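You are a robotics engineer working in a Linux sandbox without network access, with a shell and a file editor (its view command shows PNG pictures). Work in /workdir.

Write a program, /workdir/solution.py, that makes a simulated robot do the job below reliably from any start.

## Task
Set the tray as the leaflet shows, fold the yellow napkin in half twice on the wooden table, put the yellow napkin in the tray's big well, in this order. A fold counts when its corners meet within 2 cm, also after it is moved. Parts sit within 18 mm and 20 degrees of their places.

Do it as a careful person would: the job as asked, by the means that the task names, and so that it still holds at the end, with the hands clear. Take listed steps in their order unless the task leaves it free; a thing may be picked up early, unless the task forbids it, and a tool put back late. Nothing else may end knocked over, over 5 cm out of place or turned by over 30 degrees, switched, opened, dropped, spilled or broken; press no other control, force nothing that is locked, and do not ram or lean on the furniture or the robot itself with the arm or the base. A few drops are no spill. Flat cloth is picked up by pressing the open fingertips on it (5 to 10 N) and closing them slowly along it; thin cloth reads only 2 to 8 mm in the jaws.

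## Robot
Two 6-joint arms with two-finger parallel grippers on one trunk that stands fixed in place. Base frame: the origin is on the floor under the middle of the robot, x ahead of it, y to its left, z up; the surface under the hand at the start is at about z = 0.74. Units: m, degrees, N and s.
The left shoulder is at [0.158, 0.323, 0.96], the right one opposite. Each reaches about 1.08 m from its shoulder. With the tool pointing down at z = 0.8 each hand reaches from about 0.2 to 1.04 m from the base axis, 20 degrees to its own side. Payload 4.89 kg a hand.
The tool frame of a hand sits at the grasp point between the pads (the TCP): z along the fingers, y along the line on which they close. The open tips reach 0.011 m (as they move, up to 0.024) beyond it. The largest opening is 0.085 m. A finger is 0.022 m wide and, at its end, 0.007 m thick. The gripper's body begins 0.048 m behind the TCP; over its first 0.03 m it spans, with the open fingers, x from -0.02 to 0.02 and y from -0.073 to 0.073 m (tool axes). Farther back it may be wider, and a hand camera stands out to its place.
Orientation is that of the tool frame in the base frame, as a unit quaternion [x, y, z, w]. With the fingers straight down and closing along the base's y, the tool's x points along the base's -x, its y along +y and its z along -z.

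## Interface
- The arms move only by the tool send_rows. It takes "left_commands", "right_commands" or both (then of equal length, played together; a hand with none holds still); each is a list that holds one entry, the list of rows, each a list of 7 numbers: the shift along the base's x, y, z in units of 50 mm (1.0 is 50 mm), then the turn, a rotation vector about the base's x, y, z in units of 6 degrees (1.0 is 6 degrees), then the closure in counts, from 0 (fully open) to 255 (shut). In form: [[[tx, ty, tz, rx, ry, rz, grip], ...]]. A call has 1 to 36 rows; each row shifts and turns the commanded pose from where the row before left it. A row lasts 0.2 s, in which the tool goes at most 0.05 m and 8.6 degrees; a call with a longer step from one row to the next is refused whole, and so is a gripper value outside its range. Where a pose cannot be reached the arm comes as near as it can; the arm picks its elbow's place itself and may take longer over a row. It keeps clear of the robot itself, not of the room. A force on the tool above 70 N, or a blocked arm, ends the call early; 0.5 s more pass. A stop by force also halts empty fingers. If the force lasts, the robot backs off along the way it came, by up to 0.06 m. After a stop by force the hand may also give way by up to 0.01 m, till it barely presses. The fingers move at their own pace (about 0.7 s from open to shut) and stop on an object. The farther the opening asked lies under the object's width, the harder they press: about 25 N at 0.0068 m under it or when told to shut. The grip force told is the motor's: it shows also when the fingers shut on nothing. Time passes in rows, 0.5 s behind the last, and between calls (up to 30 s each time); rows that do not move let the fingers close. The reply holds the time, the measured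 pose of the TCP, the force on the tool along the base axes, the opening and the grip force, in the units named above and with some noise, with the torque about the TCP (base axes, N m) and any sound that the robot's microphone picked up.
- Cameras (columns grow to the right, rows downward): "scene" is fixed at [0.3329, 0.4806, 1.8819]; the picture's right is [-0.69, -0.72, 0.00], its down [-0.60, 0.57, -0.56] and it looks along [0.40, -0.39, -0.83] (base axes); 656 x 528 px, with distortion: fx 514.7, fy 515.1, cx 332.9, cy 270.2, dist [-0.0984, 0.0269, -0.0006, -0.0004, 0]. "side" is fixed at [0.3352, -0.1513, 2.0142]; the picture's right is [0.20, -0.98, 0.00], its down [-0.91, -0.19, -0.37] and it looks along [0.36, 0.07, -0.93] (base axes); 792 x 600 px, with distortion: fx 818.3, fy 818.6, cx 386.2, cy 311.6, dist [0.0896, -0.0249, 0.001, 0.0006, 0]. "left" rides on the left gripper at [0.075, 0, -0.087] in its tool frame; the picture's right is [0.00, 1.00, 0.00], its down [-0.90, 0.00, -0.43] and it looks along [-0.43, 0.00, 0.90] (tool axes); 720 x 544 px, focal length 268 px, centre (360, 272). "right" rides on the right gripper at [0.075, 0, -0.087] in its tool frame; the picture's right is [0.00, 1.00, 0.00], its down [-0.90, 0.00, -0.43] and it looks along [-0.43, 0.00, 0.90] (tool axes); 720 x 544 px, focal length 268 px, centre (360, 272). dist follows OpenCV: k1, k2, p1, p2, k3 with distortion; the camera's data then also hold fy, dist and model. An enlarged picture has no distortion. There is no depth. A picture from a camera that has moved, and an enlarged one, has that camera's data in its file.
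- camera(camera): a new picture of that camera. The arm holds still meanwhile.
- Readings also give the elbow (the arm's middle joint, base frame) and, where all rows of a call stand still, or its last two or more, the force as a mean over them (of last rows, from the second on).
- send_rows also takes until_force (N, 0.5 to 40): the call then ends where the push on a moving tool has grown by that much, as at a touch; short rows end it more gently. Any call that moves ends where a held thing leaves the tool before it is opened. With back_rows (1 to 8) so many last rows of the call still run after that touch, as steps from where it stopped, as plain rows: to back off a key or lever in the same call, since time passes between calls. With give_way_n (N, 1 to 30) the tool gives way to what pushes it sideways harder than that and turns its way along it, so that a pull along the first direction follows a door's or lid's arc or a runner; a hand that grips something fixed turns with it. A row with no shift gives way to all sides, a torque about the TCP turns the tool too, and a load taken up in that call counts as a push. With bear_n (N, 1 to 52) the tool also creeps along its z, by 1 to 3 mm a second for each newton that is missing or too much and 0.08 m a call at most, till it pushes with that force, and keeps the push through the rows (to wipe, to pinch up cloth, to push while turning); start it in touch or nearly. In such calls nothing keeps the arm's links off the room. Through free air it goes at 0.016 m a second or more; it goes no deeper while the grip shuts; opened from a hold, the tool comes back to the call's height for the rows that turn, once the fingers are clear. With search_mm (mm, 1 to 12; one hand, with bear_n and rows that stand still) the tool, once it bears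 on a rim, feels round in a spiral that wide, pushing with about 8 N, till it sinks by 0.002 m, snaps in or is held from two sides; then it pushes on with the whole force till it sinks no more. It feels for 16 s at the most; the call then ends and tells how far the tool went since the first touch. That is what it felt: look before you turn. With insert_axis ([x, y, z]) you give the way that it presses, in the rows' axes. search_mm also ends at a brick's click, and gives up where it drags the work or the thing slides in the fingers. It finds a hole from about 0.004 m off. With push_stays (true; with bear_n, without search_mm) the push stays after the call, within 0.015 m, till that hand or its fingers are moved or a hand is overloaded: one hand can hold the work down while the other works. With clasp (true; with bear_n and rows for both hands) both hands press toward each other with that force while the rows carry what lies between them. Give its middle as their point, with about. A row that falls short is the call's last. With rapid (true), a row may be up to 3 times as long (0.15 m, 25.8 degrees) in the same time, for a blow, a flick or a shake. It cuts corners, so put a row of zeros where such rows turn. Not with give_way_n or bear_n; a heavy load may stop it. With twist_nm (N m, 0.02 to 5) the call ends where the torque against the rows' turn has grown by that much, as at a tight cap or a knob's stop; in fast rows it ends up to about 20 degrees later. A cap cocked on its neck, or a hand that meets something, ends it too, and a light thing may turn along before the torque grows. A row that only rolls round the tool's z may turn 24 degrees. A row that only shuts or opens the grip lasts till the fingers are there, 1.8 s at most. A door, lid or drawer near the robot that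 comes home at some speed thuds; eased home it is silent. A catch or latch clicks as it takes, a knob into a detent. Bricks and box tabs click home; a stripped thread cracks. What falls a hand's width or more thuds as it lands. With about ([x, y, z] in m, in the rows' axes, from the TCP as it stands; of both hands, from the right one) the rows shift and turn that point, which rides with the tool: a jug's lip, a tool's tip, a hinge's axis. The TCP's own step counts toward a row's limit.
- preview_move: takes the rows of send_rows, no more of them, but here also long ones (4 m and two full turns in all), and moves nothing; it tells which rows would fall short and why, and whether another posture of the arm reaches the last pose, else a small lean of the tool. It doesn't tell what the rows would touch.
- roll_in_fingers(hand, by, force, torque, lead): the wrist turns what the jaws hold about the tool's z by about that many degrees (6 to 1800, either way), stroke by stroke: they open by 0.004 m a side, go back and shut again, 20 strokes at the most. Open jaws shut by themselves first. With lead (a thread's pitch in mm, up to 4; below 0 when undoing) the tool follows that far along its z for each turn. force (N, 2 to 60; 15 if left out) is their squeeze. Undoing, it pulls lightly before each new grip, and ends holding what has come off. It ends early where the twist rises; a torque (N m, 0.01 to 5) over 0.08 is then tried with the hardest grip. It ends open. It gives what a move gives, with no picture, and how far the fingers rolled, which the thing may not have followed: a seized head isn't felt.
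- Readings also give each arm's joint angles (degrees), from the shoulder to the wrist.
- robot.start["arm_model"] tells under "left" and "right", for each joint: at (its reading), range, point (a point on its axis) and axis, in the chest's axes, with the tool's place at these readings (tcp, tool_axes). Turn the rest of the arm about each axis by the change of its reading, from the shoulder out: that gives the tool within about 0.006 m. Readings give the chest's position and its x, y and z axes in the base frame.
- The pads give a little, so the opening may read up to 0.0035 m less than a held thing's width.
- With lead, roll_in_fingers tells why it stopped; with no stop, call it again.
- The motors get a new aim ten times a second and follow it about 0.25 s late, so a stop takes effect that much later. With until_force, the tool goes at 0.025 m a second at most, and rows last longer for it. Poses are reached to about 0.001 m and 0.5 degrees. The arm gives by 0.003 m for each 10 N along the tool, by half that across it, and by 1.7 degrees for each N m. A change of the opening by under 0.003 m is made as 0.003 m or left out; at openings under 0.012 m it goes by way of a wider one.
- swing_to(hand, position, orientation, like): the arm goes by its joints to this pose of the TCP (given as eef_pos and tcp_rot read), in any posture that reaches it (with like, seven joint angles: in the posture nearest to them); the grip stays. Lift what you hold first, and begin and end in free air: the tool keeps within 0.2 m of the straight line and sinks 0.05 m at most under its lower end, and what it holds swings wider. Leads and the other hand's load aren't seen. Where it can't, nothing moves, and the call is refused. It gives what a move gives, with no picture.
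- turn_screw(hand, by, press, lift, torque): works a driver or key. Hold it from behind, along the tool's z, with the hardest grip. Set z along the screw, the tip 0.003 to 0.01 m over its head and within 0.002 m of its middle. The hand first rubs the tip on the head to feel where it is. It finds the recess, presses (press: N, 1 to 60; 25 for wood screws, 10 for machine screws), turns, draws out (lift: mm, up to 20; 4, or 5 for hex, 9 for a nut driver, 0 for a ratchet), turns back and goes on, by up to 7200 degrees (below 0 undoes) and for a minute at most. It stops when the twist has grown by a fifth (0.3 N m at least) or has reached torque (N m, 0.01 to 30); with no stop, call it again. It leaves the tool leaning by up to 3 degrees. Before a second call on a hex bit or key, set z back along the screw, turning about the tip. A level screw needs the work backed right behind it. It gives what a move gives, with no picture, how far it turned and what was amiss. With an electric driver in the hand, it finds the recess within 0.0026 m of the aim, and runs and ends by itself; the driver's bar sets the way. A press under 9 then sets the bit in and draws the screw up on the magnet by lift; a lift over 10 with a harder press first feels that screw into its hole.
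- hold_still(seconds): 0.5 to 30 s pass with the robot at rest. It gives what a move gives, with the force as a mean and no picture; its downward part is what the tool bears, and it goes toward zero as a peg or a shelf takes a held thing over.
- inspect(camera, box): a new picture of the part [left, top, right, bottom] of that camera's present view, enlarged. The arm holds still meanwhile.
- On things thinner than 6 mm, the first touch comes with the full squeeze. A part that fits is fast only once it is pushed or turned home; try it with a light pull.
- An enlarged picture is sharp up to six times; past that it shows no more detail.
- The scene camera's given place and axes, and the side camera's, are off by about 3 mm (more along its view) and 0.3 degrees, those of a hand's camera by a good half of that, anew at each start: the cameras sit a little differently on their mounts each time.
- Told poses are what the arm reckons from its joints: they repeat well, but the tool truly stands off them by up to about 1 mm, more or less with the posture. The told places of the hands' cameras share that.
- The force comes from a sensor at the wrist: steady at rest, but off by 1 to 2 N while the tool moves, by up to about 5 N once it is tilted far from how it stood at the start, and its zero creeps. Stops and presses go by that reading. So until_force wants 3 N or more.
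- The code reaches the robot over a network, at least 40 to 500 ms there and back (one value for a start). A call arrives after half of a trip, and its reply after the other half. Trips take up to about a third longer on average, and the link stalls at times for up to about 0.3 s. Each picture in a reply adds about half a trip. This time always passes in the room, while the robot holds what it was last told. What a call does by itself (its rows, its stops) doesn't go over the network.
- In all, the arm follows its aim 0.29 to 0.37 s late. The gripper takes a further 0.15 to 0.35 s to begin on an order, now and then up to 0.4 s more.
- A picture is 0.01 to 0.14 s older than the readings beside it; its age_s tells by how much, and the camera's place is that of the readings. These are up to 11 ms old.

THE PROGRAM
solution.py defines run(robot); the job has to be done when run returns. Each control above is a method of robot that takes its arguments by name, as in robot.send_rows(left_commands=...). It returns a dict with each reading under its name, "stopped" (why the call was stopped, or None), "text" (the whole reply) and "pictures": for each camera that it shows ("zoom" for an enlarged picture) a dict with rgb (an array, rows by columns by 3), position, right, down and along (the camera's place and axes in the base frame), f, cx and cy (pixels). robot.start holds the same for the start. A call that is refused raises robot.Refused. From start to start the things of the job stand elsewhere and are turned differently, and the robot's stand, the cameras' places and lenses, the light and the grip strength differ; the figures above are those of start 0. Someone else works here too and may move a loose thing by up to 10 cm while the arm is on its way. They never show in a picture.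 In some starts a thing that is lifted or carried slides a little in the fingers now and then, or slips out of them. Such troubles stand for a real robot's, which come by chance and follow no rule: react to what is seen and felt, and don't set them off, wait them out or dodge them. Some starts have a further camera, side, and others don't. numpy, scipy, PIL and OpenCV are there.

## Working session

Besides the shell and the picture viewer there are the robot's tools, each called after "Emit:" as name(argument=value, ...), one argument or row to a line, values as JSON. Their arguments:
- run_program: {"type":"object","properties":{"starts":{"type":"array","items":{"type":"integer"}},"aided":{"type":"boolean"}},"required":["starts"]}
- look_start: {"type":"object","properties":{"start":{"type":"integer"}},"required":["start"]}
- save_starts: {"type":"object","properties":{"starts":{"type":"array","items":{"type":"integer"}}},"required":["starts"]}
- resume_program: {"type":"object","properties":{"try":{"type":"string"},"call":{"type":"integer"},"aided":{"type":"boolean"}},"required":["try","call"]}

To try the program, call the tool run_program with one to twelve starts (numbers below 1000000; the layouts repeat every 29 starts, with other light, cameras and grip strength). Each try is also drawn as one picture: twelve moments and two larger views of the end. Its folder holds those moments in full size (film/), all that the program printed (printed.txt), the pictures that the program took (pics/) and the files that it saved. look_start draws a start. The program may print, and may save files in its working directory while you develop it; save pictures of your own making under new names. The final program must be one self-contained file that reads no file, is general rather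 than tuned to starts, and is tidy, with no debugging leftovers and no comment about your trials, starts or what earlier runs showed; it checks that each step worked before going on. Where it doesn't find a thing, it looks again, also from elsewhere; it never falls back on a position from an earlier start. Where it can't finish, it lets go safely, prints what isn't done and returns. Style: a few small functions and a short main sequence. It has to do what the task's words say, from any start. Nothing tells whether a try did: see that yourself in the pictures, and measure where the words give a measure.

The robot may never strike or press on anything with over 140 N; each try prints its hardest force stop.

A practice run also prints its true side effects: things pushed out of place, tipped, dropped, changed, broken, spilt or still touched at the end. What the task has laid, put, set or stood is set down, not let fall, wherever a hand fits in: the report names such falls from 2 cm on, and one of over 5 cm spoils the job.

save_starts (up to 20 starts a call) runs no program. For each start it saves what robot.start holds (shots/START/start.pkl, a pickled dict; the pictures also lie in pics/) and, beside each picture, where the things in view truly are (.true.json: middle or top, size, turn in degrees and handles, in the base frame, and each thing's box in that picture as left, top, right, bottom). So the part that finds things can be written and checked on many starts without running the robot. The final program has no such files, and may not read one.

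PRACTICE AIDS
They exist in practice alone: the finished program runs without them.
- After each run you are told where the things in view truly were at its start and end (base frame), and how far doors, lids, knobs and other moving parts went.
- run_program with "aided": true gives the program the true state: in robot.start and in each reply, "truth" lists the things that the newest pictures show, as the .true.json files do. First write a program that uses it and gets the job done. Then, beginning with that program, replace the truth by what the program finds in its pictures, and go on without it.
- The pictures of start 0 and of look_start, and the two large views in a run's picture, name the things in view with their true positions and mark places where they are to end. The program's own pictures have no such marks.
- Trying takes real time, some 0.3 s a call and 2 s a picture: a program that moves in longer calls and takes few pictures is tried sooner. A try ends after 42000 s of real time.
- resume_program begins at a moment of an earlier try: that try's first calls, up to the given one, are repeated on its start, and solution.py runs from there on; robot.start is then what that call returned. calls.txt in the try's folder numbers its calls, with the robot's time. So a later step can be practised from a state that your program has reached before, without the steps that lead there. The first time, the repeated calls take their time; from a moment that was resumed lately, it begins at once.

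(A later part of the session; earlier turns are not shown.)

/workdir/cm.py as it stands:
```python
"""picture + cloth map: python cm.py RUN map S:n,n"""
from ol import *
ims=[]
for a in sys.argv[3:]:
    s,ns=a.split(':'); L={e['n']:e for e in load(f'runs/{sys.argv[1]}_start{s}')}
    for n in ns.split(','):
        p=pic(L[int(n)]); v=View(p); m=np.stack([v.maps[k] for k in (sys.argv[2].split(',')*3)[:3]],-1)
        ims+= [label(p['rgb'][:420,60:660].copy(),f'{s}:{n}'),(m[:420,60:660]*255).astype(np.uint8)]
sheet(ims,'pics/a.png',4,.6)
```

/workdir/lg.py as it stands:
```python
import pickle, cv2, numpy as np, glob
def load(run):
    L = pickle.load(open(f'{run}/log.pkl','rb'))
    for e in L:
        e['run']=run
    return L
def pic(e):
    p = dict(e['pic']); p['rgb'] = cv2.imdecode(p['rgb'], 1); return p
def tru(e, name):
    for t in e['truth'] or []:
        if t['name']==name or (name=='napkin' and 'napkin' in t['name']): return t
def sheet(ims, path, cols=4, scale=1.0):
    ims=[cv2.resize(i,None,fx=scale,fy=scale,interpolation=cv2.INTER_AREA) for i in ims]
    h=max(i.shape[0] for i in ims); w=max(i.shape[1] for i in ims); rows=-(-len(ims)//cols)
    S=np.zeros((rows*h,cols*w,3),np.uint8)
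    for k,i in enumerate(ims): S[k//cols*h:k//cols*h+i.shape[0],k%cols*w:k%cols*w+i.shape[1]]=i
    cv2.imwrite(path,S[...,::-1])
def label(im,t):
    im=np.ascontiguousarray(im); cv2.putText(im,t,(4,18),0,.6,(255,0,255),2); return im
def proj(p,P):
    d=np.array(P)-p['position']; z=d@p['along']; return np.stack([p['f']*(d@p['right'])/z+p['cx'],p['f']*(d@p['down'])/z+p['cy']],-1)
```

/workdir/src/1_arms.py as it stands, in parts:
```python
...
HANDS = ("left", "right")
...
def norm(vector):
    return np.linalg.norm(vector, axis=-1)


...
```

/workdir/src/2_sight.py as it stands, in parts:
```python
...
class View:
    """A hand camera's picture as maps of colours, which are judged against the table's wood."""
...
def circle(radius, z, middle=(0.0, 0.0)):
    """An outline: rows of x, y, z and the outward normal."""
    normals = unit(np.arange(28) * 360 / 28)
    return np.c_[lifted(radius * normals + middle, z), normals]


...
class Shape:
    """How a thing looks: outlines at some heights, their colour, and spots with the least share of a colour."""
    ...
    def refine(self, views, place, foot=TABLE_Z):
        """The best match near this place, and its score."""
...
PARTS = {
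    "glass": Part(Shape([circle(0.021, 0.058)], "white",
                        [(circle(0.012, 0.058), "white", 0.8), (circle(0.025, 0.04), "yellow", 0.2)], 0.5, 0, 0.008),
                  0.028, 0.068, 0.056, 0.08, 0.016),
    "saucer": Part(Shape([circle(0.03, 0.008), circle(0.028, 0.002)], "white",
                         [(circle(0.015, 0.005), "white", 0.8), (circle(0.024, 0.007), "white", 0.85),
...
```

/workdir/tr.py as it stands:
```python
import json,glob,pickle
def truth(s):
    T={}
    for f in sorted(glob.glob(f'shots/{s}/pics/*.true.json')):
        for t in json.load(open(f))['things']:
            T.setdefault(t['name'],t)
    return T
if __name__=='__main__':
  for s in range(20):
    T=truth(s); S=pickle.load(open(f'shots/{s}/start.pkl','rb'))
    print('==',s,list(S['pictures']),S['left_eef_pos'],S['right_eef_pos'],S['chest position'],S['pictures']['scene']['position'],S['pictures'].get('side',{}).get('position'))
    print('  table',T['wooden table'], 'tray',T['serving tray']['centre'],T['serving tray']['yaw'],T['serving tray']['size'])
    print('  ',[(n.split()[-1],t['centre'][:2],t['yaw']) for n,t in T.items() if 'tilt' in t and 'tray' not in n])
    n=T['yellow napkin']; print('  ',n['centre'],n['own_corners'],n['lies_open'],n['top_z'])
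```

Emit:
run_program(
  starts=[0,2,3,5,6,7,8,18],
  aided=true,
)

```text
start 0: the program ran to its end; ended at 635 s after 298 calls; force stops 0; side effects: none; picture: runs/032_start0/film.png
truly, at the start (base frame, m): small saucer middle [0.862, 0.045, 0.745], turned 106.0 degrees; small pudding glass middle [0.929, 0.396, 0.774], turned 19.0 degrees; crumb pot middle [0.743, 0.264, 0.757], turned -49.0 degrees; spoon rest middle [0.832, 0.219, 0.746], turned -71.0 degrees; crumb pot lid middle [0.679, 0.119, 0.753], turned -175.0 degrees; red sundae spoon middle [0.897, 0.249, 0.746], turned -88.0 degrees; yellow napkin middle [0.794, -0.132, 0.757], its own corners [[0.835, -0.115, 0.741], [0.862, -0.163, 0.75], [0.75, -0.274, 0.741], [0.737, -0.022, 0.742]], 34% lying open; wooden table top [0.898, -0.095, 0.74], turned -90.0 degrees; tray's big well top [0.753, -0.42, 0.745], turned -90.0 degrees; serving tray middle [0.825, -0.42, 0.749], turned -90.0 degrees
truly, at the end (base frame, m): small saucer middle [0.951, -0.369, 0.749], turned 76.0 degrees; small pudding glass middle [0.95, -0.369, 0.783], turned -45.0 degrees; crumb pot middle [0.957, -0.471, 0.762], turned -135.0 degrees; spoon rest middle [0.89, -0.419, 0.751], turned -90.0 degrees; crumb pot lid middle [0.957, -0.472, 0.787], turned 143.0 degrees; red sundae spoon middle [0.891, -0.439, 0.76], turned -90.0 degrees; yellow napkin middle [0.741, -0.425, 0.751], its own corners [[0.674, -0.353, 0.748], [0.675, -0.349, 0.748], [0.671, -0.35, 0.746], [0.676, -0.359, 0.75]], 25% lying open; wooden table top [0.898, -0.095, 0.74], turned -90.0 degrees; tray's big well top [0.753, -0.42, 0.745], turned -90.0 degrees; serving tray middle [0.825, -0.42, 0.749], turned -90.0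 degrees
The tray is set and the folded napkin lies in its big well.

start 2: the program ran to its end; ended at 618 s after 365 calls; force stops 0; side effects: none; picture: runs/032_start2/film.png
truly, at the start (base frame, m): small saucer middle [0.946, 0.329, 0.745], turned -56.0 degrees; small pudding glass middle [0.715, 0.175, 0.774], turned -84.0 degrees; crumb pot middle [0.691, 0.293, 0.757], turned 150.0 degrees; spoon rest middle [0.882, 0.16, 0.746], turned 17.0 degrees; crumb pot lid middle [0.931, -0.068, 0.753], turned 144.0 degrees; red sundae spoon middle [0.787, 0.42, 0.746], turned 141.0 degrees; yellow napkin middle [0.754, -0.027, 0.754], its own corners [[0.792, -0.011, 0.741], [0.832, -0.076, 0.748], [0.721, -0.175, 0.741], [0.665, 0.084, 0.742]], 39% lying open; wooden table top [0.897, -0.045, 0.74], turned -90.0 degrees; tray's big well top [0.753, -0.37, 0.745], turned -90.0 degrees; serving tray middle [0.825, -0.37, 0.749], turned -90.0 degrees
truly, at the end (base frame, m): small saucer middle [0.953, -0.322, 0.749], turned -131.0 degrees; small pudding glass middle [0.952, -0.323, 0.783], turned -135.0 degrees; crumb pot middle [0.957, -0.421, 0.762], turned 134.0 degrees; spoon rest middle [0.89, -0.371, 0.751], turned 89.0 degrees; crumb pot lid middle [0.957, -0.42, 0.787], turned 124.0 degrees; red sundae spoon middle [0.891, -0.393, 0.764], turned -90.0 degrees; yellow napkin middle [0.74, -0.376, 0.749], its own corners [[0.668, -0.3, 0.746], [0.667, -0.306, 0.746], [0.674, -0.309, 0.748], [0.676, -0.303, 0.747]], 27% lying open; wooden table top [0.897, -0.045, 0.74], turned -90.0 degrees; tray's big well top [0.753, -0.371, 0.745], turned -90.0 degrees; serving tray middle [0.825, -0.371, 0.749], turned -90.0 degrees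; tray leaflet middle [1.089, 0.025, 0.873], turned -90.0 degrees
The tray is set and the folded napkin lies in its big well.

start 3: the program ran to its end; ended at 500 s after 220 calls; force stops 0; side effects: none; picture: runs/032_start3/film.png
truly, at the start (base frame, m): small saucer middle [0.73, -0.432, 0.745], turned 133.0 degrees; small pudding glass middle [0.66, -0.305, 0.774], turned -24.0 degrees; crumb pot middle [0.832, -0.166, 0.757], turned 35.0 degrees; spoon rest middle [0.767, -0.337, 0.746], turned 125.0 degrees; crumb pot lid middle [0.992, -0.219, 0.753], turned -2.0 degrees; red sundae spoon middle [0.909, -0.345, 0.746], turned 11.0 degrees; yellow napkin middle [0.563, -0.476, 0.755], its own corners [[0.618, -0.477, 0.741], [0.591, -0.556, 0.752], [0.496, -0.557, 0.741], [0.567, -0.34, 0.741]], 36% lying open; wooden table top [0.674, -0.595, 0.74], turned -135.0 degrees; tray's big well top [0.342, -0.723, 0.745], turned -135.0 degrees; serving tray middle [0.393, -0.774, 0.749], turned -135.0 degrees; tray leaflet middle [0.842, -0.678, 0.873], turned -135.0 degrees
truly, at the end (base frame, m): small saucer middle [0.518, -0.833, 0.749], turned 88.0 degrees; small pudding glass middle [0.517, -0.834, 0.783], turned -85.0 degrees; crumb pot middle [0.449, -0.902, 0.762], turned 4.0 degrees; spoon rest middle [0.437, -0.822, 0.751], turned 45.0 degrees; crumb pot lid middle [0.448, -0.903, 0.787], turned -62.0 degrees; red sundae spoon middle [0.421, -0.838, 0.76], turned -135.0 degrees; yellow napkin middle [0.329, -0.729, 0.751], its own corners [[0.34, -0.623, 0.748], [0.344, -0.631, 0.746], [0.331, -0.629, 0.748], [0.332, -0.623, 0.747]], 25% lying open; wooden table top [0.674, -0.595, 0.74], turned -135.0 degrees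; tray's big well top [0.342, -0.723, 0.745], turned -135.0 degrees; serving tray middle [0.393, -0.774, 0.749], turned -135.0 degrees; tray leaflet middle [0.842, -0.678, 0.873], turned -135.0 degrees
The tray is set and the folded napkin lies in its big well.

start 5: the program ran to its end; ended at 619 s after 286 calls; force stops 0; side effects: none; picture: runs/032_start5/film.png
truly, at the start (base frame, m): small saucer middle [0.874, 0.205, 0.745], turned -111.0 degrees; small pudding glass middle [0.651, 0.191, 0.774], turned -84.0 degrees; crumb pot middle [0.789, 0.183, 0.757], turned -177.0 degrees; spoon rest middle [0.766, 0.277, 0.746], turned 109.0 degrees; crumb pot lid middle [0.732, 0.364, 0.753], turned 156.0 degrees; red sundae spoon middle [0.894, 0.352, 0.746], turned -5.0 degrees; yellow napkin middle [0.789, -0.007, 0.756], its own corners [[0.818, 0.016, 0.741], [0.867, -0.052, 0.751], [0.776, -0.154, 0.741], [0.714, 0.084, 0.742]], 33% lying open; wooden table top [0.897, 0.005, 0.74], turned -90.0 degrees; tray's big well top [0.753, -0.32, 0.745], turned -90.0 degrees; serving tray middle [0.825, -0.32, 0.749], turned -90.0 degrees
truly, at the end (base frame, m): small saucer middle [0.95, -0.272, 0.749], turned 175.0 degrees; small pudding glass middle [0.95, -0.273, 0.783], turned -115.0 degrees; crumb pot middle [0.955, -0.371, 0.762], turned 167.0 degrees; spoon rest middle [0.889, -0.321, 0.751], turned 90.0 degrees; crumb pot lid middle [0.956, -0.371, 0.787], turned 96.0 degrees; red sundae spoon middle [0.89, -0.342, 0.76], turned -90.0 degrees; yellow napkin middle [0.75, -0.329, 0.749], its own corners [[0.673, -0.259, 0.747], [0.676, -0.253, 0.747], [0.669, -0.255, 0.746], [0.677, -0.26, 0.75]], 25% lying open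; wooden table top [0.897, 0.005, 0.74], turned -90.0 degrees; tray's big well top [0.753, -0.32, 0.745], turned -90.0 degrees; serving tray middle [0.825, -0.32, 0.749], turned -90.0 degrees; tray leaflet middle [1.038, 0.038, 0.873], turned -91.0 degrees
The tray is set and the folded napkin lies in its big well.

start 6: the program ran to its end; ended at 686 s after 401 calls; force stops 0; side effects: none; picture: runs/032_start6/film.png
truly, at the start (base frame, m): small saucer middle [0.924, 0.141, 0.745], turned -120.0 degrees; small pudding glass middle [0.734, 0.465, 0.774], turned 126.0 degrees; crumb pot middle [0.808, 0.187, 0.757], turned -132.0 degrees; spoon rest middle [0.697, 0.236, 0.746], turned -160.0 degrees; crumb pot lid middle [0.877, 0.315, 0.753], turned 57.0 degrees; red sundae spoon middle [0.891, 0.39, 0.746], turned 173.0 degrees; yellow napkin middle [0.755, -0.022, 0.755], its own corners [[0.803, 0.015, 0.741], [0.829, -0.047, 0.758], [0.757, -0.164, 0.741], [0.655, 0.074, 0.741]], 35% lying open; wooden table top [0.897, 0.005, 0.74], turned -90.0 degrees; tray's big well top [0.753, -0.32, 0.745], turned -90.0 degrees; serving tray middle [0.825, -0.32, 0.749], turned -90.0 degrees
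truly, at the end (base frame, m): small saucer middle [0.959, -0.27, 0.749], turned -150.0 degrees; small pudding glass middle [0.96, -0.27, 0.783], turned 81.0 degrees; crumb pot middle [0.96, -0.37, 0.762], turned -162.0 degrees; spoon rest middle [0.892, -0.321, 0.751], turned 90.0 degrees; crumb pot lid middle [0.957, -0.371, 0.79], turned -10.0 degrees; red sundae spoon middle [0.893, -0.335, 0.76], turned -90.0 degrees; yellow napkin middle [0.737, -0.323, 0.751], its own corners [[0.67, -0.253, 0.751], [0.672, -0.244, 0.753], [0.666, -0.249, 0.746], [0.674, -0.255, 0.752]], 26% lying open; wooden table top [0.897, 0.005, 0.74], turned -90.0 degrees; tray's big well top [0.753, -0.32, 0.745], turned -90.0 degrees; serving tray middle [0.825, -0.32, 0.749], turned -90.0 degrees; tray leaflet middle [1.091, 0.038, 0.873], turned -89.0 degrees
The tray is set and the folded napkin lies in its big well.

start 7: the program ran to its end; ended at 136 s after 92 calls; force stops 0; side effects: none; picture: runs/032_start7/film.png
truly, at the start (base frame, m): small saucer middle [0.884, 0.115, 0.745], turned -99.0 degrees; small pudding glass middle [0.717, 0.116, 0.774], turned 118.0 degrees; crumb pot middle [0.711, 0.247, 0.757], turned -114.0 degrees; spoon rest middle [0.941, 0.001, 0.746], turned 150.0 degrees; crumb pot lid middle [0.704, 0.368, 0.753], turned -123.0 degrees; red sundae spoon middle [0.896, 0.247, 0.746], turned -15.0 degrees; yellow napkin middle [0.749, -0.118, 0.756], its own corners [[0.782, -0.084, 0.74], [0.838, -0.163, 0.751], [0.749, -0.227, 0.741], [0.674, -0.01, 0.741]], 33% lying open; wooden table top [0.898, -0.095, 0.74], turned -90.0 degrees; tray's big well top [0.753, -0.42, 0.745], turned -90.0 degrees; serving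 tray middle [0.825, -0.42, 0.749], turned -90.0 degrees
truly, at the end (base frame, m): small saucer middle [0.957, -0.37, 0.75], turned -129.0 degrees; small pudding glass middle [0.719, 0.113, 0.774], turned 119.0 degrees; crumb pot middle [0.711, 0.247, 0.757], turned -114.0 degrees; spoon rest middle [0.941, 0.001, 0.746], turned 150.0 degrees; crumb pot lid middle [0.704, 0.368, 0.753], turned -123.0 degrees; red sundae spoon middle [0.896, 0.247, 0.746], turned -15.0 degrees; yellow napkin middle [0.749, -0.118, 0.756], its own corners [[0.782, -0.084, 0.74], [0.838, -0.163, 0.751], [0.749, -0.227, 0.741], [0.674, -0.01, 0.741]], 33% lying open; wooden table top [0.898, -0.095, 0.74], turned -90.0 degrees; tray's big well top [0.753, -0.42, 0.745], turned -90.0 degrees; tray leaflet middle [1.089, -0.018, 0.873], turned -90.0 degrees
Stopped, as the glass could not be brought to its place. Not done: set the tray; fold the napkin twice and put it in the big well; see that the tray is still set

start 8: the program ran to its end; ended at 367 s after 192 calls; force stops 0; side effects: none; picture: runs/032_start8/film.png
truly, at the start (base frame, m): small saucer middle [0.957, 0.19, 0.745], turned -53.0 degrees; small pudding glass middle [0.812, 0.327, 0.774], turned -170.0 degrees; crumb pot middle [0.769, 0.209, 0.757], turned 16.0 degrees; spoon rest middle [0.851, 0.106, 0.746], turned 95.0 degrees; crumb pot lid middle [0.719, 0.316, 0.753], turned 75.0 degrees; red sundae spoon middle [0.928, 0.362, 0.746], turned -68.0 degrees; yellow napkin middle [0.845, -0.068, 0.754], its own corners [[0.87, -0.035, 0.741], [0.936, -0.072, 0.754], [0.901, -0.181, 0.742], [0.722, -0.003, 0.743]], 36% lying open; wooden table top [0.948, -0.045, 0.74],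 turned -90.0 degrees; tray's big well top [0.803, -0.37, 0.745], turned -90.0 degrees; serving tray middle [0.875, -0.37, 0.749], turned -90.0 degrees
truly, at the end (base frame, m): small saucer middle [1.004, -0.326, 0.749], turned -105.0 degrees; small pudding glass middle [1.005, -0.326, 0.783], turned 154.0 degrees; crumb pot middle [1.004, -0.422, 0.762], turned -10.0 degrees; spoon rest middle [0.936, -0.365, 0.751], turned 103.0 degrees; crumb pot lid middle [0.976, -0.374, 0.758], turned -51.0 degrees; red sundae spoon middle [0.928, 0.362, 0.746], turned -68.0 degrees; yellow napkin middle [0.845, -0.068, 0.754], its own corners [[0.87, -0.035, 0.741], [0.936, -0.072, 0.754], [0.901, -0.181, 0.742], [0.722, -0.003, 0.743]], 36% lying open; wooden table top [0.948, -0.045, 0.74], turned -90.0 degrees; tray's big well top [0.803, -0.37, 0.745], turned -90.0 degrees; serving tray middle [0.875, -0.37, 0.749], turned -90.0 degrees; tray leaflet middle [1.129, -0.004, 0.873], turned -94.0 degrees
Trying again: the lid was not found
Stopped, as the lid was not found. Not done: set the tray; fold the napkin twice and put it in the big well; see that the tray is still set

start 18: the program ran to its end; ended at 596 s after 252 calls; force stops 0; side effects: none; picture: runs/032_start18/film.png
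truly, at the start (base frame, m): small saucer middle [0.725, -0.439, 0.745], turned 110.0 degrees; small pudding glass middle [0.668, -0.271, 0.774], turned -52.0 degrees; crumb pot middle [0.945, -0.251, 0.757], turned 146.0 degrees; spoon rest middle [0.861, -0.292, 0.746], turned -54.0 degrees; crumb pot lid middle [0.794, -0.34, 0.753], turned -59.0 degrees; red sundae spoon middle [1.009, -0.395, 0.746], turned -149.0 degrees; yellow napkin middle [0.54, -0.515, 0.758], its own corners [[0.575, -0.52, 0.741], [0.569, -0.601, 0.768], [0.479, -0.566, 0.741], [0.556, -0.389, 0.744]], 30% lying open; wooden table top [0.674, -0.595, 0.74], turned -135.0 degrees; tray's big well top [0.342, -0.723, 0.745], turned -135.0 degrees; serving tray middle [0.393, -0.774, 0.749], turned -135.0 degrees; tray leaflet middle [0.865, -0.676, 0.873], turned -136.0 degrees
truly, at the end (base frame, m): small saucer middle [0.517, -0.83, 0.749], turned 64.0 degrees; small pudding glass middle [0.516, -0.83, 0.783], turned -112.0 degrees; crumb pot middle [0.447, -0.902, 0.762], turned 57.0 degrees; spoon rest middle [0.445, -0.817, 0.751], turned -134.0 degrees; crumb pot lid middle [0.445, -0.902, 0.787], turned -103.0 degrees; red sundae spoon middle [0.43, -0.831, 0.76], turned -134.0 degrees; yellow napkin middle [0.333, -0.73, 0.748], its own corners [[0.33, -0.621, 0.746], [0.327, -0.621, 0.746], [0.331, -0.631, 0.749], [0.327, -0.626, 0.747]], 27% lying open; wooden table top [0.674, -0.595, 0.74], turned -135.0 degrees; tray's big well top [0.342, -0.723, 0.745], turned -135.0 degrees; serving tray middle [0.393, -0.774, 0.749], turned -135.0 degrees; tray leaflet middle [0.865, -0.676, 0.873], turned -136.0 degrees
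The tray is set and the folded napkin lies in its big well.
```

```bash
cd /workdir; cut -c1-200 runs/032_start7/trace.txt | sed -n '1p;9,32p'; echo; cut -c1-200 runs/032_start8/trace.txt | tail -22
```

```text
[9 16.7] survey tray [ 0.824 -0.421  0.   ] table [-0.222  0.334] -0.3 leaflet [0.172 0.396] glass err 0.7 saucer err 2.6 pot err 1.6 rest err 0.4/-0 lid err 1.7 spoon err 2.3/0
[26 53.6] carry saucer to [0.954, -0.371, 330.0] 0.745 true [0.957, -0.37, 0.75] tilt 0
[28 59.0] sighted glass err 0.7 foot 0.74 tilt 0 shift 0.0 score 0.73 foot 0.740
[30 60.5] sighted glass err 2.0 foot 0.74 tilt 0 shift 1.7 score 0.55 foot 0.740
[32 65.2] sighted glass err 12.5 foot 0.74 tilt 0 shift 14.4 score 0.39 foot 0.740
[34 67.3] sighted glass err 0.7 foot 0.74 tilt 0 shift 1.7 score 0.74 foot 0.740
[34 67.3] pick Grip(name='glass', hand='right', turn=45, pitch=0, roll=0) False width 0.08
[36 69.0] sighted glass err 0.7 foot 0.74 tilt 0 shift 0.0 score 0.72 foot 0.740
[38 70.6] sighted glass err 2.0 foot 0.74 tilt 0 shift 1.7 score 0.56 foot 0.740
[40 74.4] sighted glass err 12.5 foot 0.74 tilt 0 shift 14.4 score 0.37 foot 0.740
[42 76.6] sighted glass err 0.7 foot 0.74 tilt 0 shift 1.7 score 0.72 foot 0.740
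[42 76.6] pick Grip(name='glass', hand='right', turn=45, pitch=0, roll=0) False width 0.08
[44 78.2] sighted glass err 0.7 foot 0.74 tilt 0 shift 0.0 score 0.74 foot 0.740
[46 79.8] sighted glass err 0.7 foot 0.74 tilt 0 shift 0.0 score 0.55 foot 0.740
[48 83.6] sighted glass err 12.5 foot 0.74 tilt 0 shift 12.8 score 0.40 foot 0.740
[50 85.8] sighted glass err 0.7 foot 0.74 tilt 0 shift 0.0 score 0.75 foot 0.740
[50 85.8] pick Grip(name='glass', hand='right', turn=45, pitch=0, roll=0) False width 0.08
[52 87.4] sighted glass err 0.7 foot 0.74 tilt 0 shift 0.0 score 0.73 foot 0.740
[54 89.0] sighted glass err 2.0 foot 0.74 tilt 0 shift 1.7 score 0.57 foot 0.740
[56 92.7] sighted glass err 12.5 foot 0.74 tilt 0 shift 14.4 score 0.43 foot 0.740
[58 94.8] sighted glass err 0.7 foot 0.74 tilt 0 shift 1.7 score 0.73 foot 0.740
[58 94.8] pick Grip(name='glass', hand='right', turn=45, pitch=0, roll=0) False width 0.08
[60 96.5] sighted glass err 0.7 foot 0.74 tilt 0 shift 0.0 score 0.72 foot 0.740
[62 98.0] sighted glass err 0.7 foot 0.74 tilt 0 shift 0.0 score 0.55 foot 0.740
[64 101.8] sighted glass err 12.5 foot 0.74 tilt 0 shift 12.8 score 0.39 foot 0.740

[113 198.0] pick Grip(name='pot', hand='right', turn=45, pitch=10, roll=0) True width 0.054
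[116 206.2] sighted pot err 5.2 foot 0.843 tilt 0 shift 2.2 score 0.44 foot 0.845
[119 211.6] seat [-0.4  0.3  1.1]
[122 214.7] sighted pot err 3.2 foot 0.745 tilt 0 shift 3.8 score 0.79 foot 0.745
[122 214.7] carry pot to [1.001, -0.424, 345.0] 0.745 true [1.004, -0.422, 0.762] tilt 0
[124 220.4] sighted rest err 2.8/0 foot 0.74 tilt 0 shift 2.4 score 0.96 foot 0.740
[126 222.6] sighted rest err 3.8/-1 foot 0.74 tilt 0 shift 1.1 score 0.81 foot 0.740
[128 225.8] sighted rest err 2.6/2 foot 0.74 tilt 0 shift 3.1 score 0.81 foot 0.740
[129 228.4] pick Grip(name='rest', hand='right', turn=-90, pitch=10, roll=0) True width 0.0559
[132 234.5] sighted rest err 4.2/0 foot 0.845 tilt 0 shift 3.0 score 0.97 foot 0.846
[135 240.1] seat [0.1 0.3 0. ]
[138 243.4] sighted rest err 3.4/0 foot 0.745 tilt 0 shift 4.2 score 0.96 foot 0.745
[138 243.4] carry rest to [0.938, -0.374, 90.0] 0.745 true [0.941, -0.374, 0.751] tilt 0
[140 249.2] sighted lid err 3.9 foot 0.74 tilt 0 shift 4.5 score 1.00 foot 0.740
[142 251.3] sighted lid err 3.2 foot 0.74 tilt 0 shift 0.8 score 0.97 foot 0.740
[144 253.5] sighted lid err 3.6 foot 0.74 tilt 0 shift 0.4 score 0.73 foot 0.740
[145 255.6] pick Grip(name='lid', hand='right', turn=45, pitch=20, roll=0) True width 0.0141
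[147 263.8] STOP stopped in row 27 (right hand): the held thing left the tool; the commanded pose is now the measured one
[149 265.5] sighted lid none shift 0.0 score 0.06 foot 0.745
[172 319.6] RETRY the lid was not found [85.1, 85.1] [[219, 18, 1], [285, -18, 14], [251, -128, 2], [71, 49, 3]]
[192 366.4] RETRY the lid was not found [85.1, 85.1] [[219, 18, 1], [285, -18, 14], [251, -128, 2], [71, 49, 3]]
[192 366.4] real 973
```

```bash
cd /workdir; grep -n 'spoon' runs/032_start2/trace.txt | cut -c1-190 | tail -14; echo; grep -B2 'lid' runs/032_start6/trace.txt | cut -c1-190 | grep 'lid\|seat' | tail -14
```

```text
79:[193 296.4] sighted spoon err 0.7/0 foot 0.74 tilt 0 shift 0.0 score 0.89 foot 0.740
80:[194 298.2] pick Grip(name='spoon', hand='right', turn=180, pitch=0, roll=0) True width 0.014
81:[197 304.8] sighted spoon err 9.4/0 foot 0.851 tilt 1 shift 9.8 score 0.79 foot 0.856
83:[237 348.7] sighted spoon err 1.5/0 foot 0.758 tilt 0 shift 11.3 score 0.78 foot 0.754
84:[237 348.7] carry spoon to [0.892, -0.363, -90.255] 0.754 true [0.891, -0.381, 0.764] tilt 0
85:[239 350.5] sighted spoon err 1.5/-1 foot 0.758 tilt 0 shift 0.0 score 0.78 foot 0.754
86:[241 352.3] sighted spoon err 2.2/0 foot 0.758 tilt 0 shift 0.7 score 0.95 foot 0.754
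87:[243 354.1] sighted spoon err 2.2/0 foot 0.758 tilt 0 shift 0.0 score 0.97 foot 0.754
88:[244 355.9] pick Grip(name='spoon', hand='right', turn=180, pitch=0, roll=0) True width 0.014
89:[247 358.8] sighted spoon err 1.6/0 foot 0.857 tilt 1 shift 0.7 score 0.84 foot 0.854
91:[253 366.9] sighted spoon err 1.5/0 foot 0.758 tilt 0 shift 0.8 score 0.83 foot 0.754
92:[253 366.9] carry spoon to [0.892, -0.363, -90.255] 0.754 true [0.891, -0.393, 0.764] tilt 0
95:[255 371.3] sighted spoon err 0.9/0 foot 0.758 tilt 0 shift 1.5 score 0.76 foot 0.754
121:[365 617.6] sighted spoon err 1.6/0 foot 0.758 tilt 0 shift 0.8 score 0.75 foot 0.754

[183 283.4] sighted lid err 2.3 foot 0.769 tilt 12 shift 1.7 score 0.84 foot 0.774
[185 285.4] sighted lid err 2.4 foot 0.771 tilt 9 shift 0.7 score 0.75 foot 0.774
[186 287.1] pick Grip(name='lid', hand='right', turn=60, pitch=0, roll=0) True width 0.0139
[189 289.9] sighted lid err 3.2 foot 0.872 tilt 7 shift 2.4 score 0.73 foot 0.874
[226 335.7] seat [ 0.1 -0.  10.7]
[229 338.7] sighted lid err 4.8 foot 0.77 tilt 11 shift 8.6 score 0.91 foot 0.774
[229 338.7] carry lid to [0.954, -0.373, 300.0] 0.774 true [0.957, -0.371, 0.79] tilt 11
[281 414.5] sighted lid err 4.9 foot 0.77 tilt 11 shift 0.8 score 0.69 foot 0.774
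[293 448.1] slide l [73, 32, -31] [332, 240, -31]
[303 465.8] slide l [238, -30, -29] [198, -135, -29]
[316 493.5] slide lr [190, 162, -72] [23, 20, 0]
[349 571.8] slide lr [103, 189, -90] [23, 20, 0]
[380 642.8] slide r [22, 28, -2] [23, 20, 0]
[401 685.5] sighted lid err 4.1 foot 0.77 tilt 11 shift 0.8 score 0.68 foot 0.774
```

```bash
cd /workdir; grep -n 'rest\|STOP\|seat' runs/032_start2/trace.txt | cut -c1-170 | sed -n '5,40p'; echo; grep 'lid\|seat\|STOP' runs/032_start6/trace.txt | cut -c1-170 | sed -n '5,18p'; cat > pv.py <<'E'
"""plain pictures: python pv.py RUN scale S:n,n ..."""
import sys
from lg import *
ims=[]
for a in sys.argv[3:]:
    s,ns=a.split(':'); L={e['n']:e for e in load(f'runs/{sys.argv[1]}_start{s}')}
    for n in ns.split(','): ims.append(label(pic(L[int(n)])['rgb'][60:480,110:610].copy(),f'{s}:{n}'))
sheet(ims,'pics/a.png',4,float(sys.argv[2]))
E
python pv.py 032 .8 7:30,32 8:149,151 2:197,237 6:183,229
```

```text
32:[71 124.5] seat [ 0.1 -0.   0.2]
35:[74 128.5] relay_plan (Grip(name='rest', hand='left', turn=-90, pitch=0, roll=0), array([6.69675915e-01, 2.12722505e-01, 4.96058024e+02]))
36:[77 136.2] sighted rest err 4.2/-0 foot 0.74 tilt 0 shift 4.8 score 0.99 foot 0.740
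37:[79 138.1] sighted rest err 5.2/-0 foot 0.74 tilt 0 shift 1.5 score 0.95 foot 0.740
38:[81 140.1] sighted rest err 4.1/-0 foot 0.74 tilt 0 shift 1.1 score 0.93 foot 0.740
39:[82 142.6] pick Grip(name='rest', hand='left', turn=-90, pitch=0, roll=0) True width 0.056
40:[84 147.4] STOP stopped in row 11 (left hand): the held thing left the tool; the commanded pose is now the measured one
42:[86 149.1] sighted rest none shift 0.0 score 0.00 foot 0.740
43:[86 149.1] carry rest to [0.67, 0.213, 496.058] 0.74 true [0.831, 0.165, 0.746] tilt 180
44:[89 158.8] sighted rest err 1.1/0 foot 0.74 tilt 180 shift 3.5 score 0.99 foot 0.740
45:[91 161.6] sighted rest err 1.1/1 foot 0.74 tilt 180 shift 0.0 score 0.90 foot 0.740
46:[93 163.6] sighted rest err 1.8/1 foot 0.74 tilt 180 shift 0.8 score 0.79 foot 0.740
47:[94 166.2] pick Grip(name='rest', hand='right', turn=-90, pitch=20, roll=0) True width 0.056
48:[97 172.3] sighted rest err 10.1/0 foot 0.839 tilt 175 shift 9.9 score 0.50 foot 0.845
49:[100 176.8] seat [0.4 0.3 6. ]
50:[103 179.7] sighted rest err 1.3/0 foot 0.745 tilt 180 shift 9.8 score 0.97 foot 0.745
51:[103 179.7] carry rest to [0.889, -0.371, 89.745] 0.745 true [0.899, -0.371, 0.751] tilt 180
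52:[105 182.0] sighted rest err 1.3/-1 foot 0.745 tilt 180 shift 0.0 score 0.89 foot 0.745
53:[107 183.8] sighted rest err 2.3/0 foot 0.745 tilt 180 shift 1.1 score 0.97 foot 0.745
54:[109 185.8] sighted rest err 0.8/1 foot 0.745 tilt 180 shift 1.5 score 1.00 foot 0.745
55:[110 188.2] pick Grip(name='rest', hand='right', turn=-90, pitch=0, roll=0) True width 0.056
56:[113 191.1] sighted rest err 1.9/0 foot 0.844 tilt 180 shift 1.7 score 0.80 foot 0.844
57:[116 196.1] seat [-0.1  0.  -0.1]
58:[119 199.2] sighted rest err 2.1/-0 foot 0.745 tilt 180 shift 3.4 score 0.65 foot 0.745
59:[119 199.2] carry rest to [0.889, -0.371, 89.745] 0.745 true [0.89, -0.372, 0.751] tilt 180
65:[166 255.1] seat [ 0.8  0.1 10.7]
74:[183 280.9] seat [0.1 0.  0. ]
82:[234 345.8] seat [ 0.1 -0.1 10.4]
90:[250 363.8] seat [-0.1 -0.4  0.4]

[76 132.1] seat [2.9 0.4 0.5]
[92 157.2] seat [0.  0.1 0.3]
[108 183.2] seat [ 0.4 -0.3  0. ]
[111 186.2] relay_plan (Grip(name='lid', hand='left', turn=0, pitch=0, roll=0), array([6.68050000e-01, 1.55050000e-01, 3.43402273e+02]))
[114 193.8] sighted lid err 0.5 foot 0.74 tilt 0 shift 0.8 score 1.00 foot 0.740
[116 195.6] sighted lid err 1.0 foot 0.74 tilt 0 shift 0.8 score 1.00 foot 0.740
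[118 197.7] sighted lid err 1.2 foot 0.74 tilt 0 shift 1.5 score 0.93 foot 0.740
[119 199.5] pick Grip(name='lid', hand='left', turn=0, pitch=0, roll=0) True width 0.0137
[122 203.9] sighted lid err 0.9 foot 0.841 tilt 0 shift 0.8 score 1.00 foot 0.841
[125 208.6] seat [ 0.  -0.4  0.1]
[128 211.6] sighted lid err 0.1 foot 0.74 tilt 0 shift 0.0 score 1.00 foot 0.740
[128 211.6] carry lid to [0.668, 0.155, 343.402] 0.74 true [0.668, 0.155, 0.753] tilt 0
[131 221.2] sighted lid err 2.4 foot 0.74 tilt 0 shift 2.4 score 0.96 foot 0.740
[133 223.9] sighted lid err 2.4 foot 0.74 tilt 0 shift 0.0 score 0.96 foot 0.740
```

View /workdir/pics/a.png

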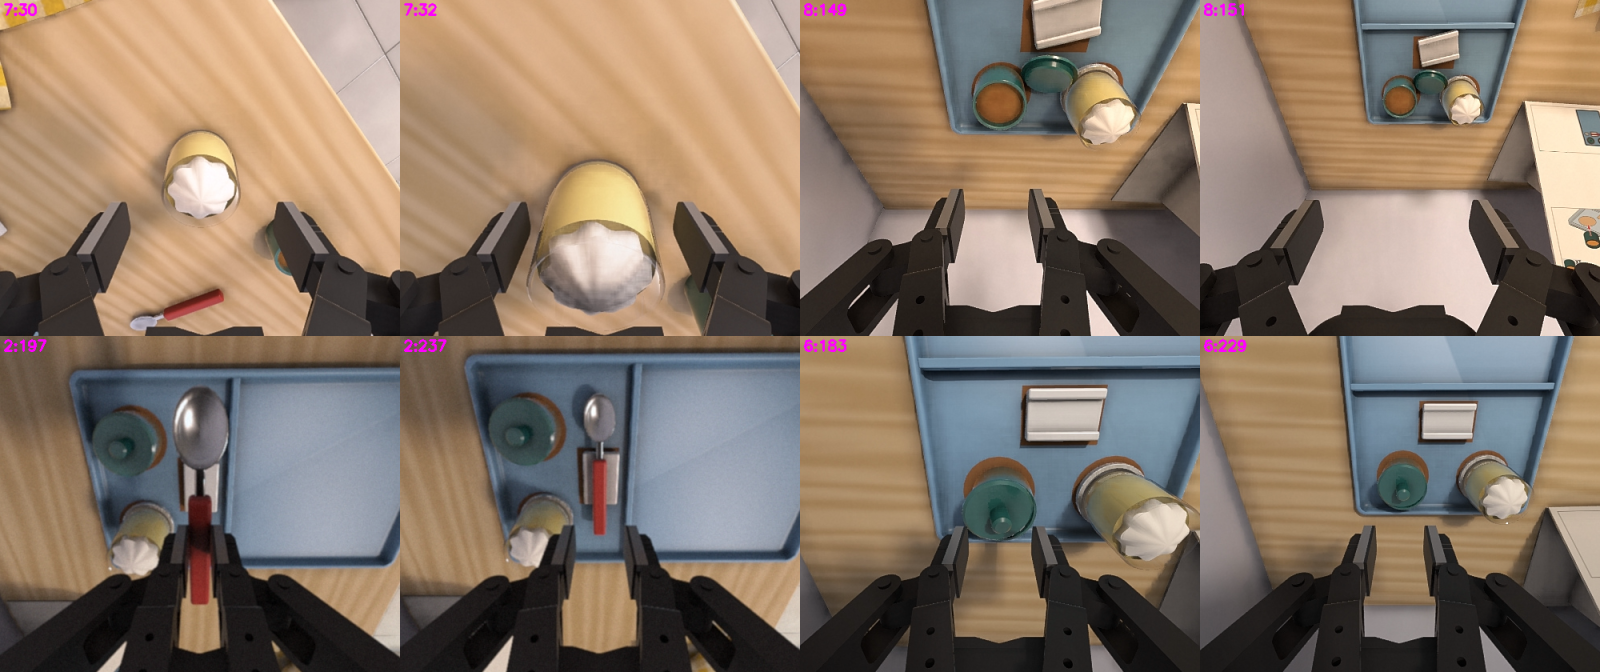

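```bash
cd /workdir; grep 'lid\|seat\|STOP\|pot' runs/032_start6/trace.txt | cut -c1-150 | sed -n '8,14p;24,36p'; echo; for f in runs/*/trace.txt; do if grep -q 'left the tool' $f; then echo "$f: $(grep -B1 'left the tool' $f | grep -o "name='[a-z]*'\|row [0-9]*" | tr '\n' ' ') $(grep -A3 'left the tool' $f | grep -o 'tilt [0-9]*' | tr '\n' ' ')"; fi; done; grep -l 'carry' runs/*/trace.txt | sed 's/.*start//; s/\/.*//' | sort -n | uniq -c | awk '{printf "%s:%s ",$2,$1}'; python - <<'E'
import json,glob
T={}
for f in glob.glob('shots/0/pics/*.true.json'):
    for t in json.load(open(f))['things']: T[t['name']]=t
for k,t in T.items():
    if 'napkin' not in k: print({a:b for a,b in t.items() if a not in ('box',)})
E
```

```text
[85 143.5] sighted pot err 8.3 foot 0.74 tilt 0 shift 3.8 score 0.22 foot 0.740
[86 145.9] pick Grip(name='pot', hand='right', turn=45, pitch=20, roll=0) True width 0.054
[89 152.3] sighted pot err 7.8 foot 0.844 tilt 1 shift 6.4 score 0.27 foot 0.845
[92 157.2] seat [0.  0.1 0.3]
[95 160.2] sighted pot err 8.3 foot 0.745 tilt 0 shift 3.1 score 0.32 foot 0.745
[95 160.2] carry pot to [0.953, -0.37, 330.0] 0.745 true [0.96, -0.368, 0.762] tilt 0
[108 183.2] seat [ 0.4 -0.3  0. ]
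[131 221.2] sighted lid err 2.4 foot 0.74 tilt 0 shift 2.4 score 0.96 foot 0.740
[133 223.9] sighted lid err 2.4 foot 0.74 tilt 0 shift 0.0 score 0.96 foot 0.740
[135 225.8] sighted lid err 1.6 foot 0.74 tilt 0 shift 1.1 score 0.89 foot 0.740
[136 227.6] pick Grip(name='lid', hand='right', turn=60, pitch=0, roll=0) True width 0.0139
[139 234.4] sighted lid err 3.4 foot 0.874 tilt 1 shift 1.5 score 0.73 foot 0.874
[176 277.2] seat [-0.9 -0.3 10.7]
[179 280.0] sighted lid err 4.6 foot 0.769 tilt 12 shift 9.8 score 0.83 foot 0.774
[179 280.0] carry lid to [0.954, -0.373, 300.0] 0.774 true [0.958, -0.37, 0.79] tilt 12
[181 281.6] sighted lid err 3.8 foot 0.769 tilt 12 shift 0.8 score 0.80 foot 0.774
[183 283.4] sighted lid err 2.3 foot 0.769 tilt 12 shift 1.7 score 0.84 foot 0.774
[185 285.4] sighted lid err 2.4 foot 0.771 tilt 9 shift 0.7 score 0.75 foot 0.774
[186 287.1] pick Grip(name='lid', hand='right', turn=60, pitch=0, roll=0) True width 0.0139
[189 289.9] sighted lid err 3.2 foot 0.872 tilt 7 shift 2.4 score 0.73 foot 0.874

runs/016_start15/trace.txt: name='glass' row 5  tilt 0 tilt 0 
runs/016_start19/trace.txt: name='saucer' row 19  tilt 0 tilt 0 
runs/021_start13/trace.txt: row 14 row 14  
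runs/026_start2/trace.txt: name='rest' row 5  tilt 90 
runs/027_start0/trace.txt: name='saucer' row 9  
runs/027_start1/trace.txt: name='lid' row 5  tilt 0 tilt 0 tilt 0 
runs/027_start9/trace.txt: name='pot' row 5  tilt 0 tilt 0 tilt 0 
runs/032_start2/trace.txt: name='rest' row 11  tilt 180 
runs/032_start7/trace.txt: name='glass' row 5  tilt 0 tilt 0 tilt 0 
runs/032_start8/trace.txt: name='glass' row 5 name='lid' row 27  tilt 0 tilt 0 tilt 0 
0:3 1:2 2:2 3:4 4:2 5:2 6:3 7:1 8:2 9:3 11:1 12:2 13:1 15:1 16:2 17:1 18:4 19:1 {'name': 'small saucer', 'centre': [0.862, 0.045, 0.745], 'size': [0.06, 0.06, 0.009], 'yaw': 106.0, 'tilt': 0, 'foot_top_z': [0.74, 0.749]}
{'name': 'small pudding glass', 'centre': [0.929, 0.396, 0.774], 'size': [0.056, 0.056, 0.068], 'yaw': 19.0, 'tilt': 0, 'foot_top_z': [0.74, 0.808]}
{'name': 'crumb pot', 'centre': [0.743, 0.264, 0.757], 'size': [0.054, 0.054, 0.035], 'yaw': -49.0, 'tilt': 0, 'foot_top_z': [0.74, 0.775]}
{'name': 'spoon rest', 'centre': [0.832, 0.219, 0.746], 'size': [0.056, 0.036, 0.013], 'yaw': -71.0, 'tilt': 0, 'foot_top_z': [0.74, 0.753]}
{'name': 'crumb pot lid', 'centre': [0.679, 0.119, 0.753], 'size': [0.054, 0.054, 0.026], 'yaw': -175.0, 'tilt': 0, 'foot_top_z': [0.74, 0.766]}
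{'name': 'red sundae spoon', 'centre': [0.897, 0.249, 0.746], 'size': [0.141, 0.028, 0.012], 'yaw': -88.0, 'tilt': 0, 'foot_top_z': [0.74, 0.752]}
{'name': 'wooden table', 'top': [0.898, -0.095, 0.74], 'size': [1.17, 0.575], 'yaw': -90.0}
{'name': "tray's big well", 'top': [0.753, -0.42, 0.745], 'size': [0.208, 0.204], 'yaw': -90.0}
{'name': 'serving tray', 'centre': [0.825, -0.42, 0.749], 'size': [0.22, 0.36, 0.018], 'yaw': -90.0, 'tilt': 0, 'foot_top_z': [0.74, 0.758]}
```

```bash
cd /workdir; python - <<'E'
from lg import *
for run,n,name in (('032_start8',151,'crumb pot lid'),('032_start8',151,'spoon rest')):
    e={e['n']:e for e in load('runs/'+run)}[n]; print({k:v for k,v in tru(e,name).items() if k!='box'})
E
grep -h 'sighted pot' runs/032_*/trace.txt runs/027_*/trace.txt | awk '{printf "%s/%s ", $6, $14} END {print ""}'; python cm.py 032 orange,green,wood 6:83,85,89,95
```

```text
{'name': 'crumb pot lid', 'centre': [0.976, -0.374, 0.758], 'size': [0.054, 0.054, 0.026], 'yaw': -51.0, 'tilt': 141, 'foot_top_z': [0.725, 0.791]}
{'name': 'spoon rest', 'centre': [0.936, -0.365, 0.751], 'size': [0.056, 0.036, 0.013], 'yaw': 103.0, 'tilt': 0, 'foot_top_z': [0.745, 0.758]}
0.3/0.70 1.1/0.67 shift/ shift/ 2.4/0.66 2.4/0.60 2.4/0.52 3.7/0.78 1.4/0.67 0.8/0.67 0.8/0.63 0.8/0.69 3.7/0.61 1.3/0.71 1.0/0.68 0.3/0.60 0.7/0.60 1.3/0.86 0.6/0.63 2.6/0.65 3.6/0.70 4.3/0.51 4.7/0.84 1.3/0.70 1.8/0.66 2.4/0.67 3.1/0.59 4.5/0.35 1.5/0.62 2.1/0.64 1.5/0.44 3.2/0.39 1.9/0.54 2.0/0.72 1.2/0.54 4.6/0.35 8.3/0.22 7.8/0.27 8.3/0.32 3.3/0.68 4.2/0.60 5.2/0.42 5.2/0.44 3.2/0.79 0.3/0.67 0.5/0.54 0.9/0.47 1.2/0.76 0.5/0.67 2.4/0.63 5.0/0.41 5.3/0.29 6.7/0.40 1.7/0.47 2.0/0.68 1.2/0.60 0.7/0.57 2.2/0.48 2.8/0.64 0.5/0.68 1.2/0.60 0.3/0.66 1.5/0.86 0.7/0.61 2.3/0.67 1.9/0.65 3.2/0.56 3.6/0.66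 2.4/0.55 2.1/0.60 4.1/0.43 6.9/0.32 6.5/0.46 1.9/0.54 1.7/0.52 4.0/0.38 7.6/0.24 6.6/0.31 2.8/0.45 2.8/0.62 2.8/0.53 3.6/0.60 2.0/0.64 2.5/0.67 3.2/0.48 3.2/0.62 4.0/0.87 2.0/0.69 
```

View /workdir/pics/a.png

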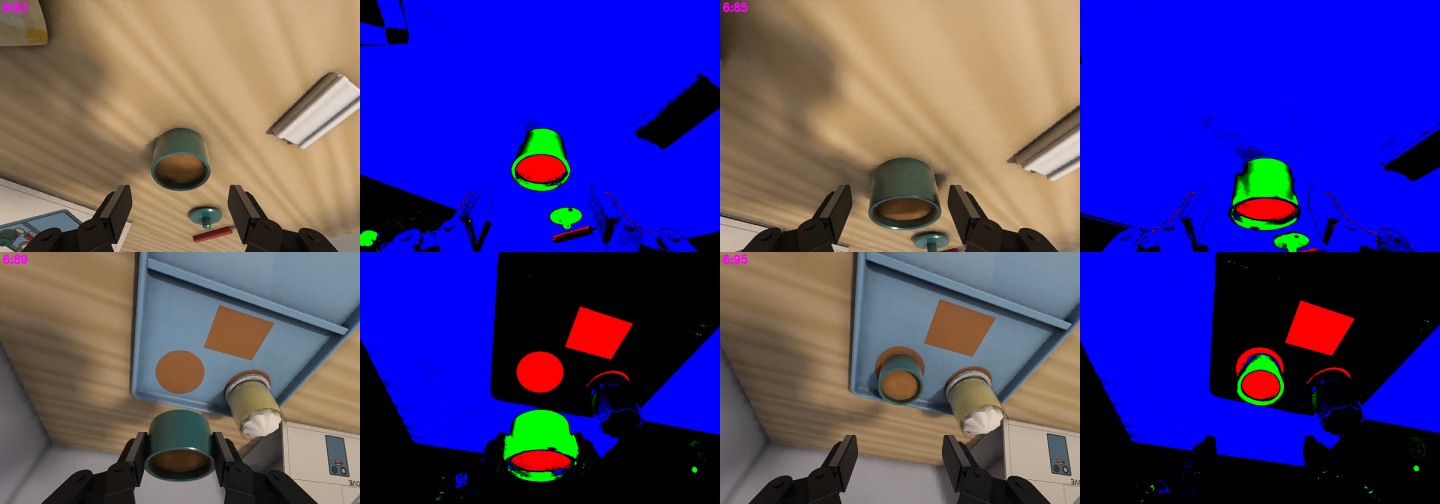

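```bash
cd /workdir; cat > ev5.py <<'E'
from ol import *
import glob
from multiprocessing import Pool
M=[(circle(0.008,0.032),'orange',0.6),(circle(0.025,0.035),'green',0.4)]
M2=[(circle(0.008,0.032),'orange',0.6),(circle(0.0255,0.034),'green',0.3)]
S={'old':PARTS['pot'].shape}
for r,z in ((.022,.032),(.023,.032),(.022,.033),(.023,.0335),(.023,.035)): S[f'{r}/{z}']=Shape([circle(r,z)],'orange',M2,.4)
def job(d):
    out=[]
    for e in load(d):
        t=tru(e,'crumb pot'); l=tru(e,'crumb pot lid')
        if not t or e['cam'] not in HANDS or (l and norm(np.array(l['centre'][:2])-t['centre'][:2])<.03): continue
        if not any(k in e['tag'] for k in ('pick','carry','survey')): continue
        p=pic(e); c=np.array(t['centre']); uv=proj(p,c+[0,0,.017])
        if not(130<uv[0]<590 and 60<uv[1]<430) or (uv[1]>290 and not 300<uv[0]<420): continue
        v=View(p); foot=t['foot_top_z'][0]; dist=norm(c-v.place); row=[dist,foot]
        for k,s in S.items():
            m,sc=s.refine([v],s.refine([v],np.array([c[0]+.003,c[1]-.002,0]),foot)[0],foot)
            a=(c[:2]-v.place[:2])/max(norm(c[:2]-v.place[:2]),1e-3)
            row+=[norm(m[:2]-c[:2])*1000,(m[:2]-c[:2])@a*1000,sc]
        out.append(row)
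    return out
if __name__=='__main__':
    with Pool(2) as p: R=np.array(sum(p.map(job,sorted(glob.glob('runs/032_*')+glob.glob('runs/027_*'))),[]))
    for name,sel in (('near',R[:,0]<.14),('mid table',(R[:,0]>=.14)&(R[:,0]<.3)&(R[:,1]<.743)),('mid tray',(R[:,0]>=.14)&(R[:,0]<.3)&(R[:,1]>.743)),('far',R[:,0]>=.3)):
        print(name,sel.sum())
        for i,k in enumerate(S):
            e,b,s=R[sel,2+3*i:5+3*i].T; print(f'   {k:14} err {e.mean():.1f} p90 {np.percentile(e,90):.1f} max {e.max():.1f} bias {b.mean():.1f} score {s.mean():.2f} p10 {np.percentile(s,10):.2f} min {s.min():.2f}')
E
time python ev5.py
```

```text
near 36
   old            err 3.3 p90 6.7 max 8.4 bias -2.4 score 0.57 p10 0.32 min 0.23
   0.022/0.032    err 4.2 p90 11.4 max 14.4 bias -3.5 score 0.50 p10 0.28 min 0.15
   0.023/0.032    err 5.4 p90 15.0 max 16.5 bias -4.0 score 0.47 p10 0.27 min 0.18
   0.022/0.033    err 5.6 p90 14.0 max 16.8 bias -5.2 score 0.50 p10 0.29 min 0.25
   0.023/0.0335   err 5.4 p90 16.4 max 19.0 bias -4.7 score 0.46 p10 0.27 min 0.23
   0.023/0.035    err 5.7 p90 17.7 max 20.2 bias -5.1 score 0.44 p10 0.19 min 0.12
mid table 53
   old            err 2.4 p90 5.1 max 6.2 bias -1.9 score 0.63 p10 0.48 min 0.34
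   0.022/0.032    err 2.3 p90 3.0 max 9.8 bias -1.4 score 0.75 p10 0.55 min 0.10
   0.023/0.032    err 2.1 p90 3.4 max 10.3 bias -0.3 score 0.66 p10 0.44 min 0.08
   0.022/0.033    err 2.6 p90 3.6 max 10.8 bias -1.7 score 0.75 p10 0.54 min 0.22
   0.023/0.0335   err 2.4 p90 2.9 max 12.0 bias -0.9 score 0.63 p10 0.46 min 0.24
   0.023/0.035    err 2.3 p90 3.2 max 13.6 bias -1.5 score 0.60 p10 0.43 min 0.34
mid tray 32
   old            err 4.5 p90 9.5 max 13.1 bias -2.3 score 0.51 p10 0.03 min 0.01
   0.022/0.032    err 2.6 p90 3.6 max 11.0 bias -0.0 score 0.56 p10 0.00 min 0.00
   0.023/0.032    err 2.8 p90 4.0 max 12.3 bias 0.6 score 0.48 p10 0.00 min 0.00
   0.022/0.033    err 2.7 p90 3.6 max 12.1 bias -0.5 score 0.56 p10 0.00 min 0.00
   0.023/0.0335   err 2.7 p90 3.8 max 13.1 bias 0.2 score 0.47 p10 0.00 min 0.00
   0.023/0.035    err 2.6 p90 3.7 max 6.0 bias -0.3 score 0.44 p10 0.00 min 0.00
far 22
   old            err 2.4 p90 3.7 max 6.6 bias -0.3 score 0.63 p10 0.42 min 0.34
   0.022/0.032    err 2.4 p90 4.1 max 5.3 bias -0.1 score 0.94 p10 0.80 min 0.63
   0.023/0.032    err 2.3 p90 4.1 max 5.1 bias 0.3 score 0.82 p10 0.61 min 0.58
   0.022/0.033    err 2.5 p90 4.0 max 5.9 bias -0.5 score 0.93 p10 0.79 min 0.63
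   0.023/0.0335   err 2.4 p90 4.1 max 5.8 bias -0.1 score 0.81 p10 0.62 min 0.57
   0.023/0.035    err 2.5 p90 3.8 max 7.1 bias -0.6 score 0.79 p10 0.61 min 0.55
real	0m7.623s
user	0m13.993s
sys	0m0.665s
```

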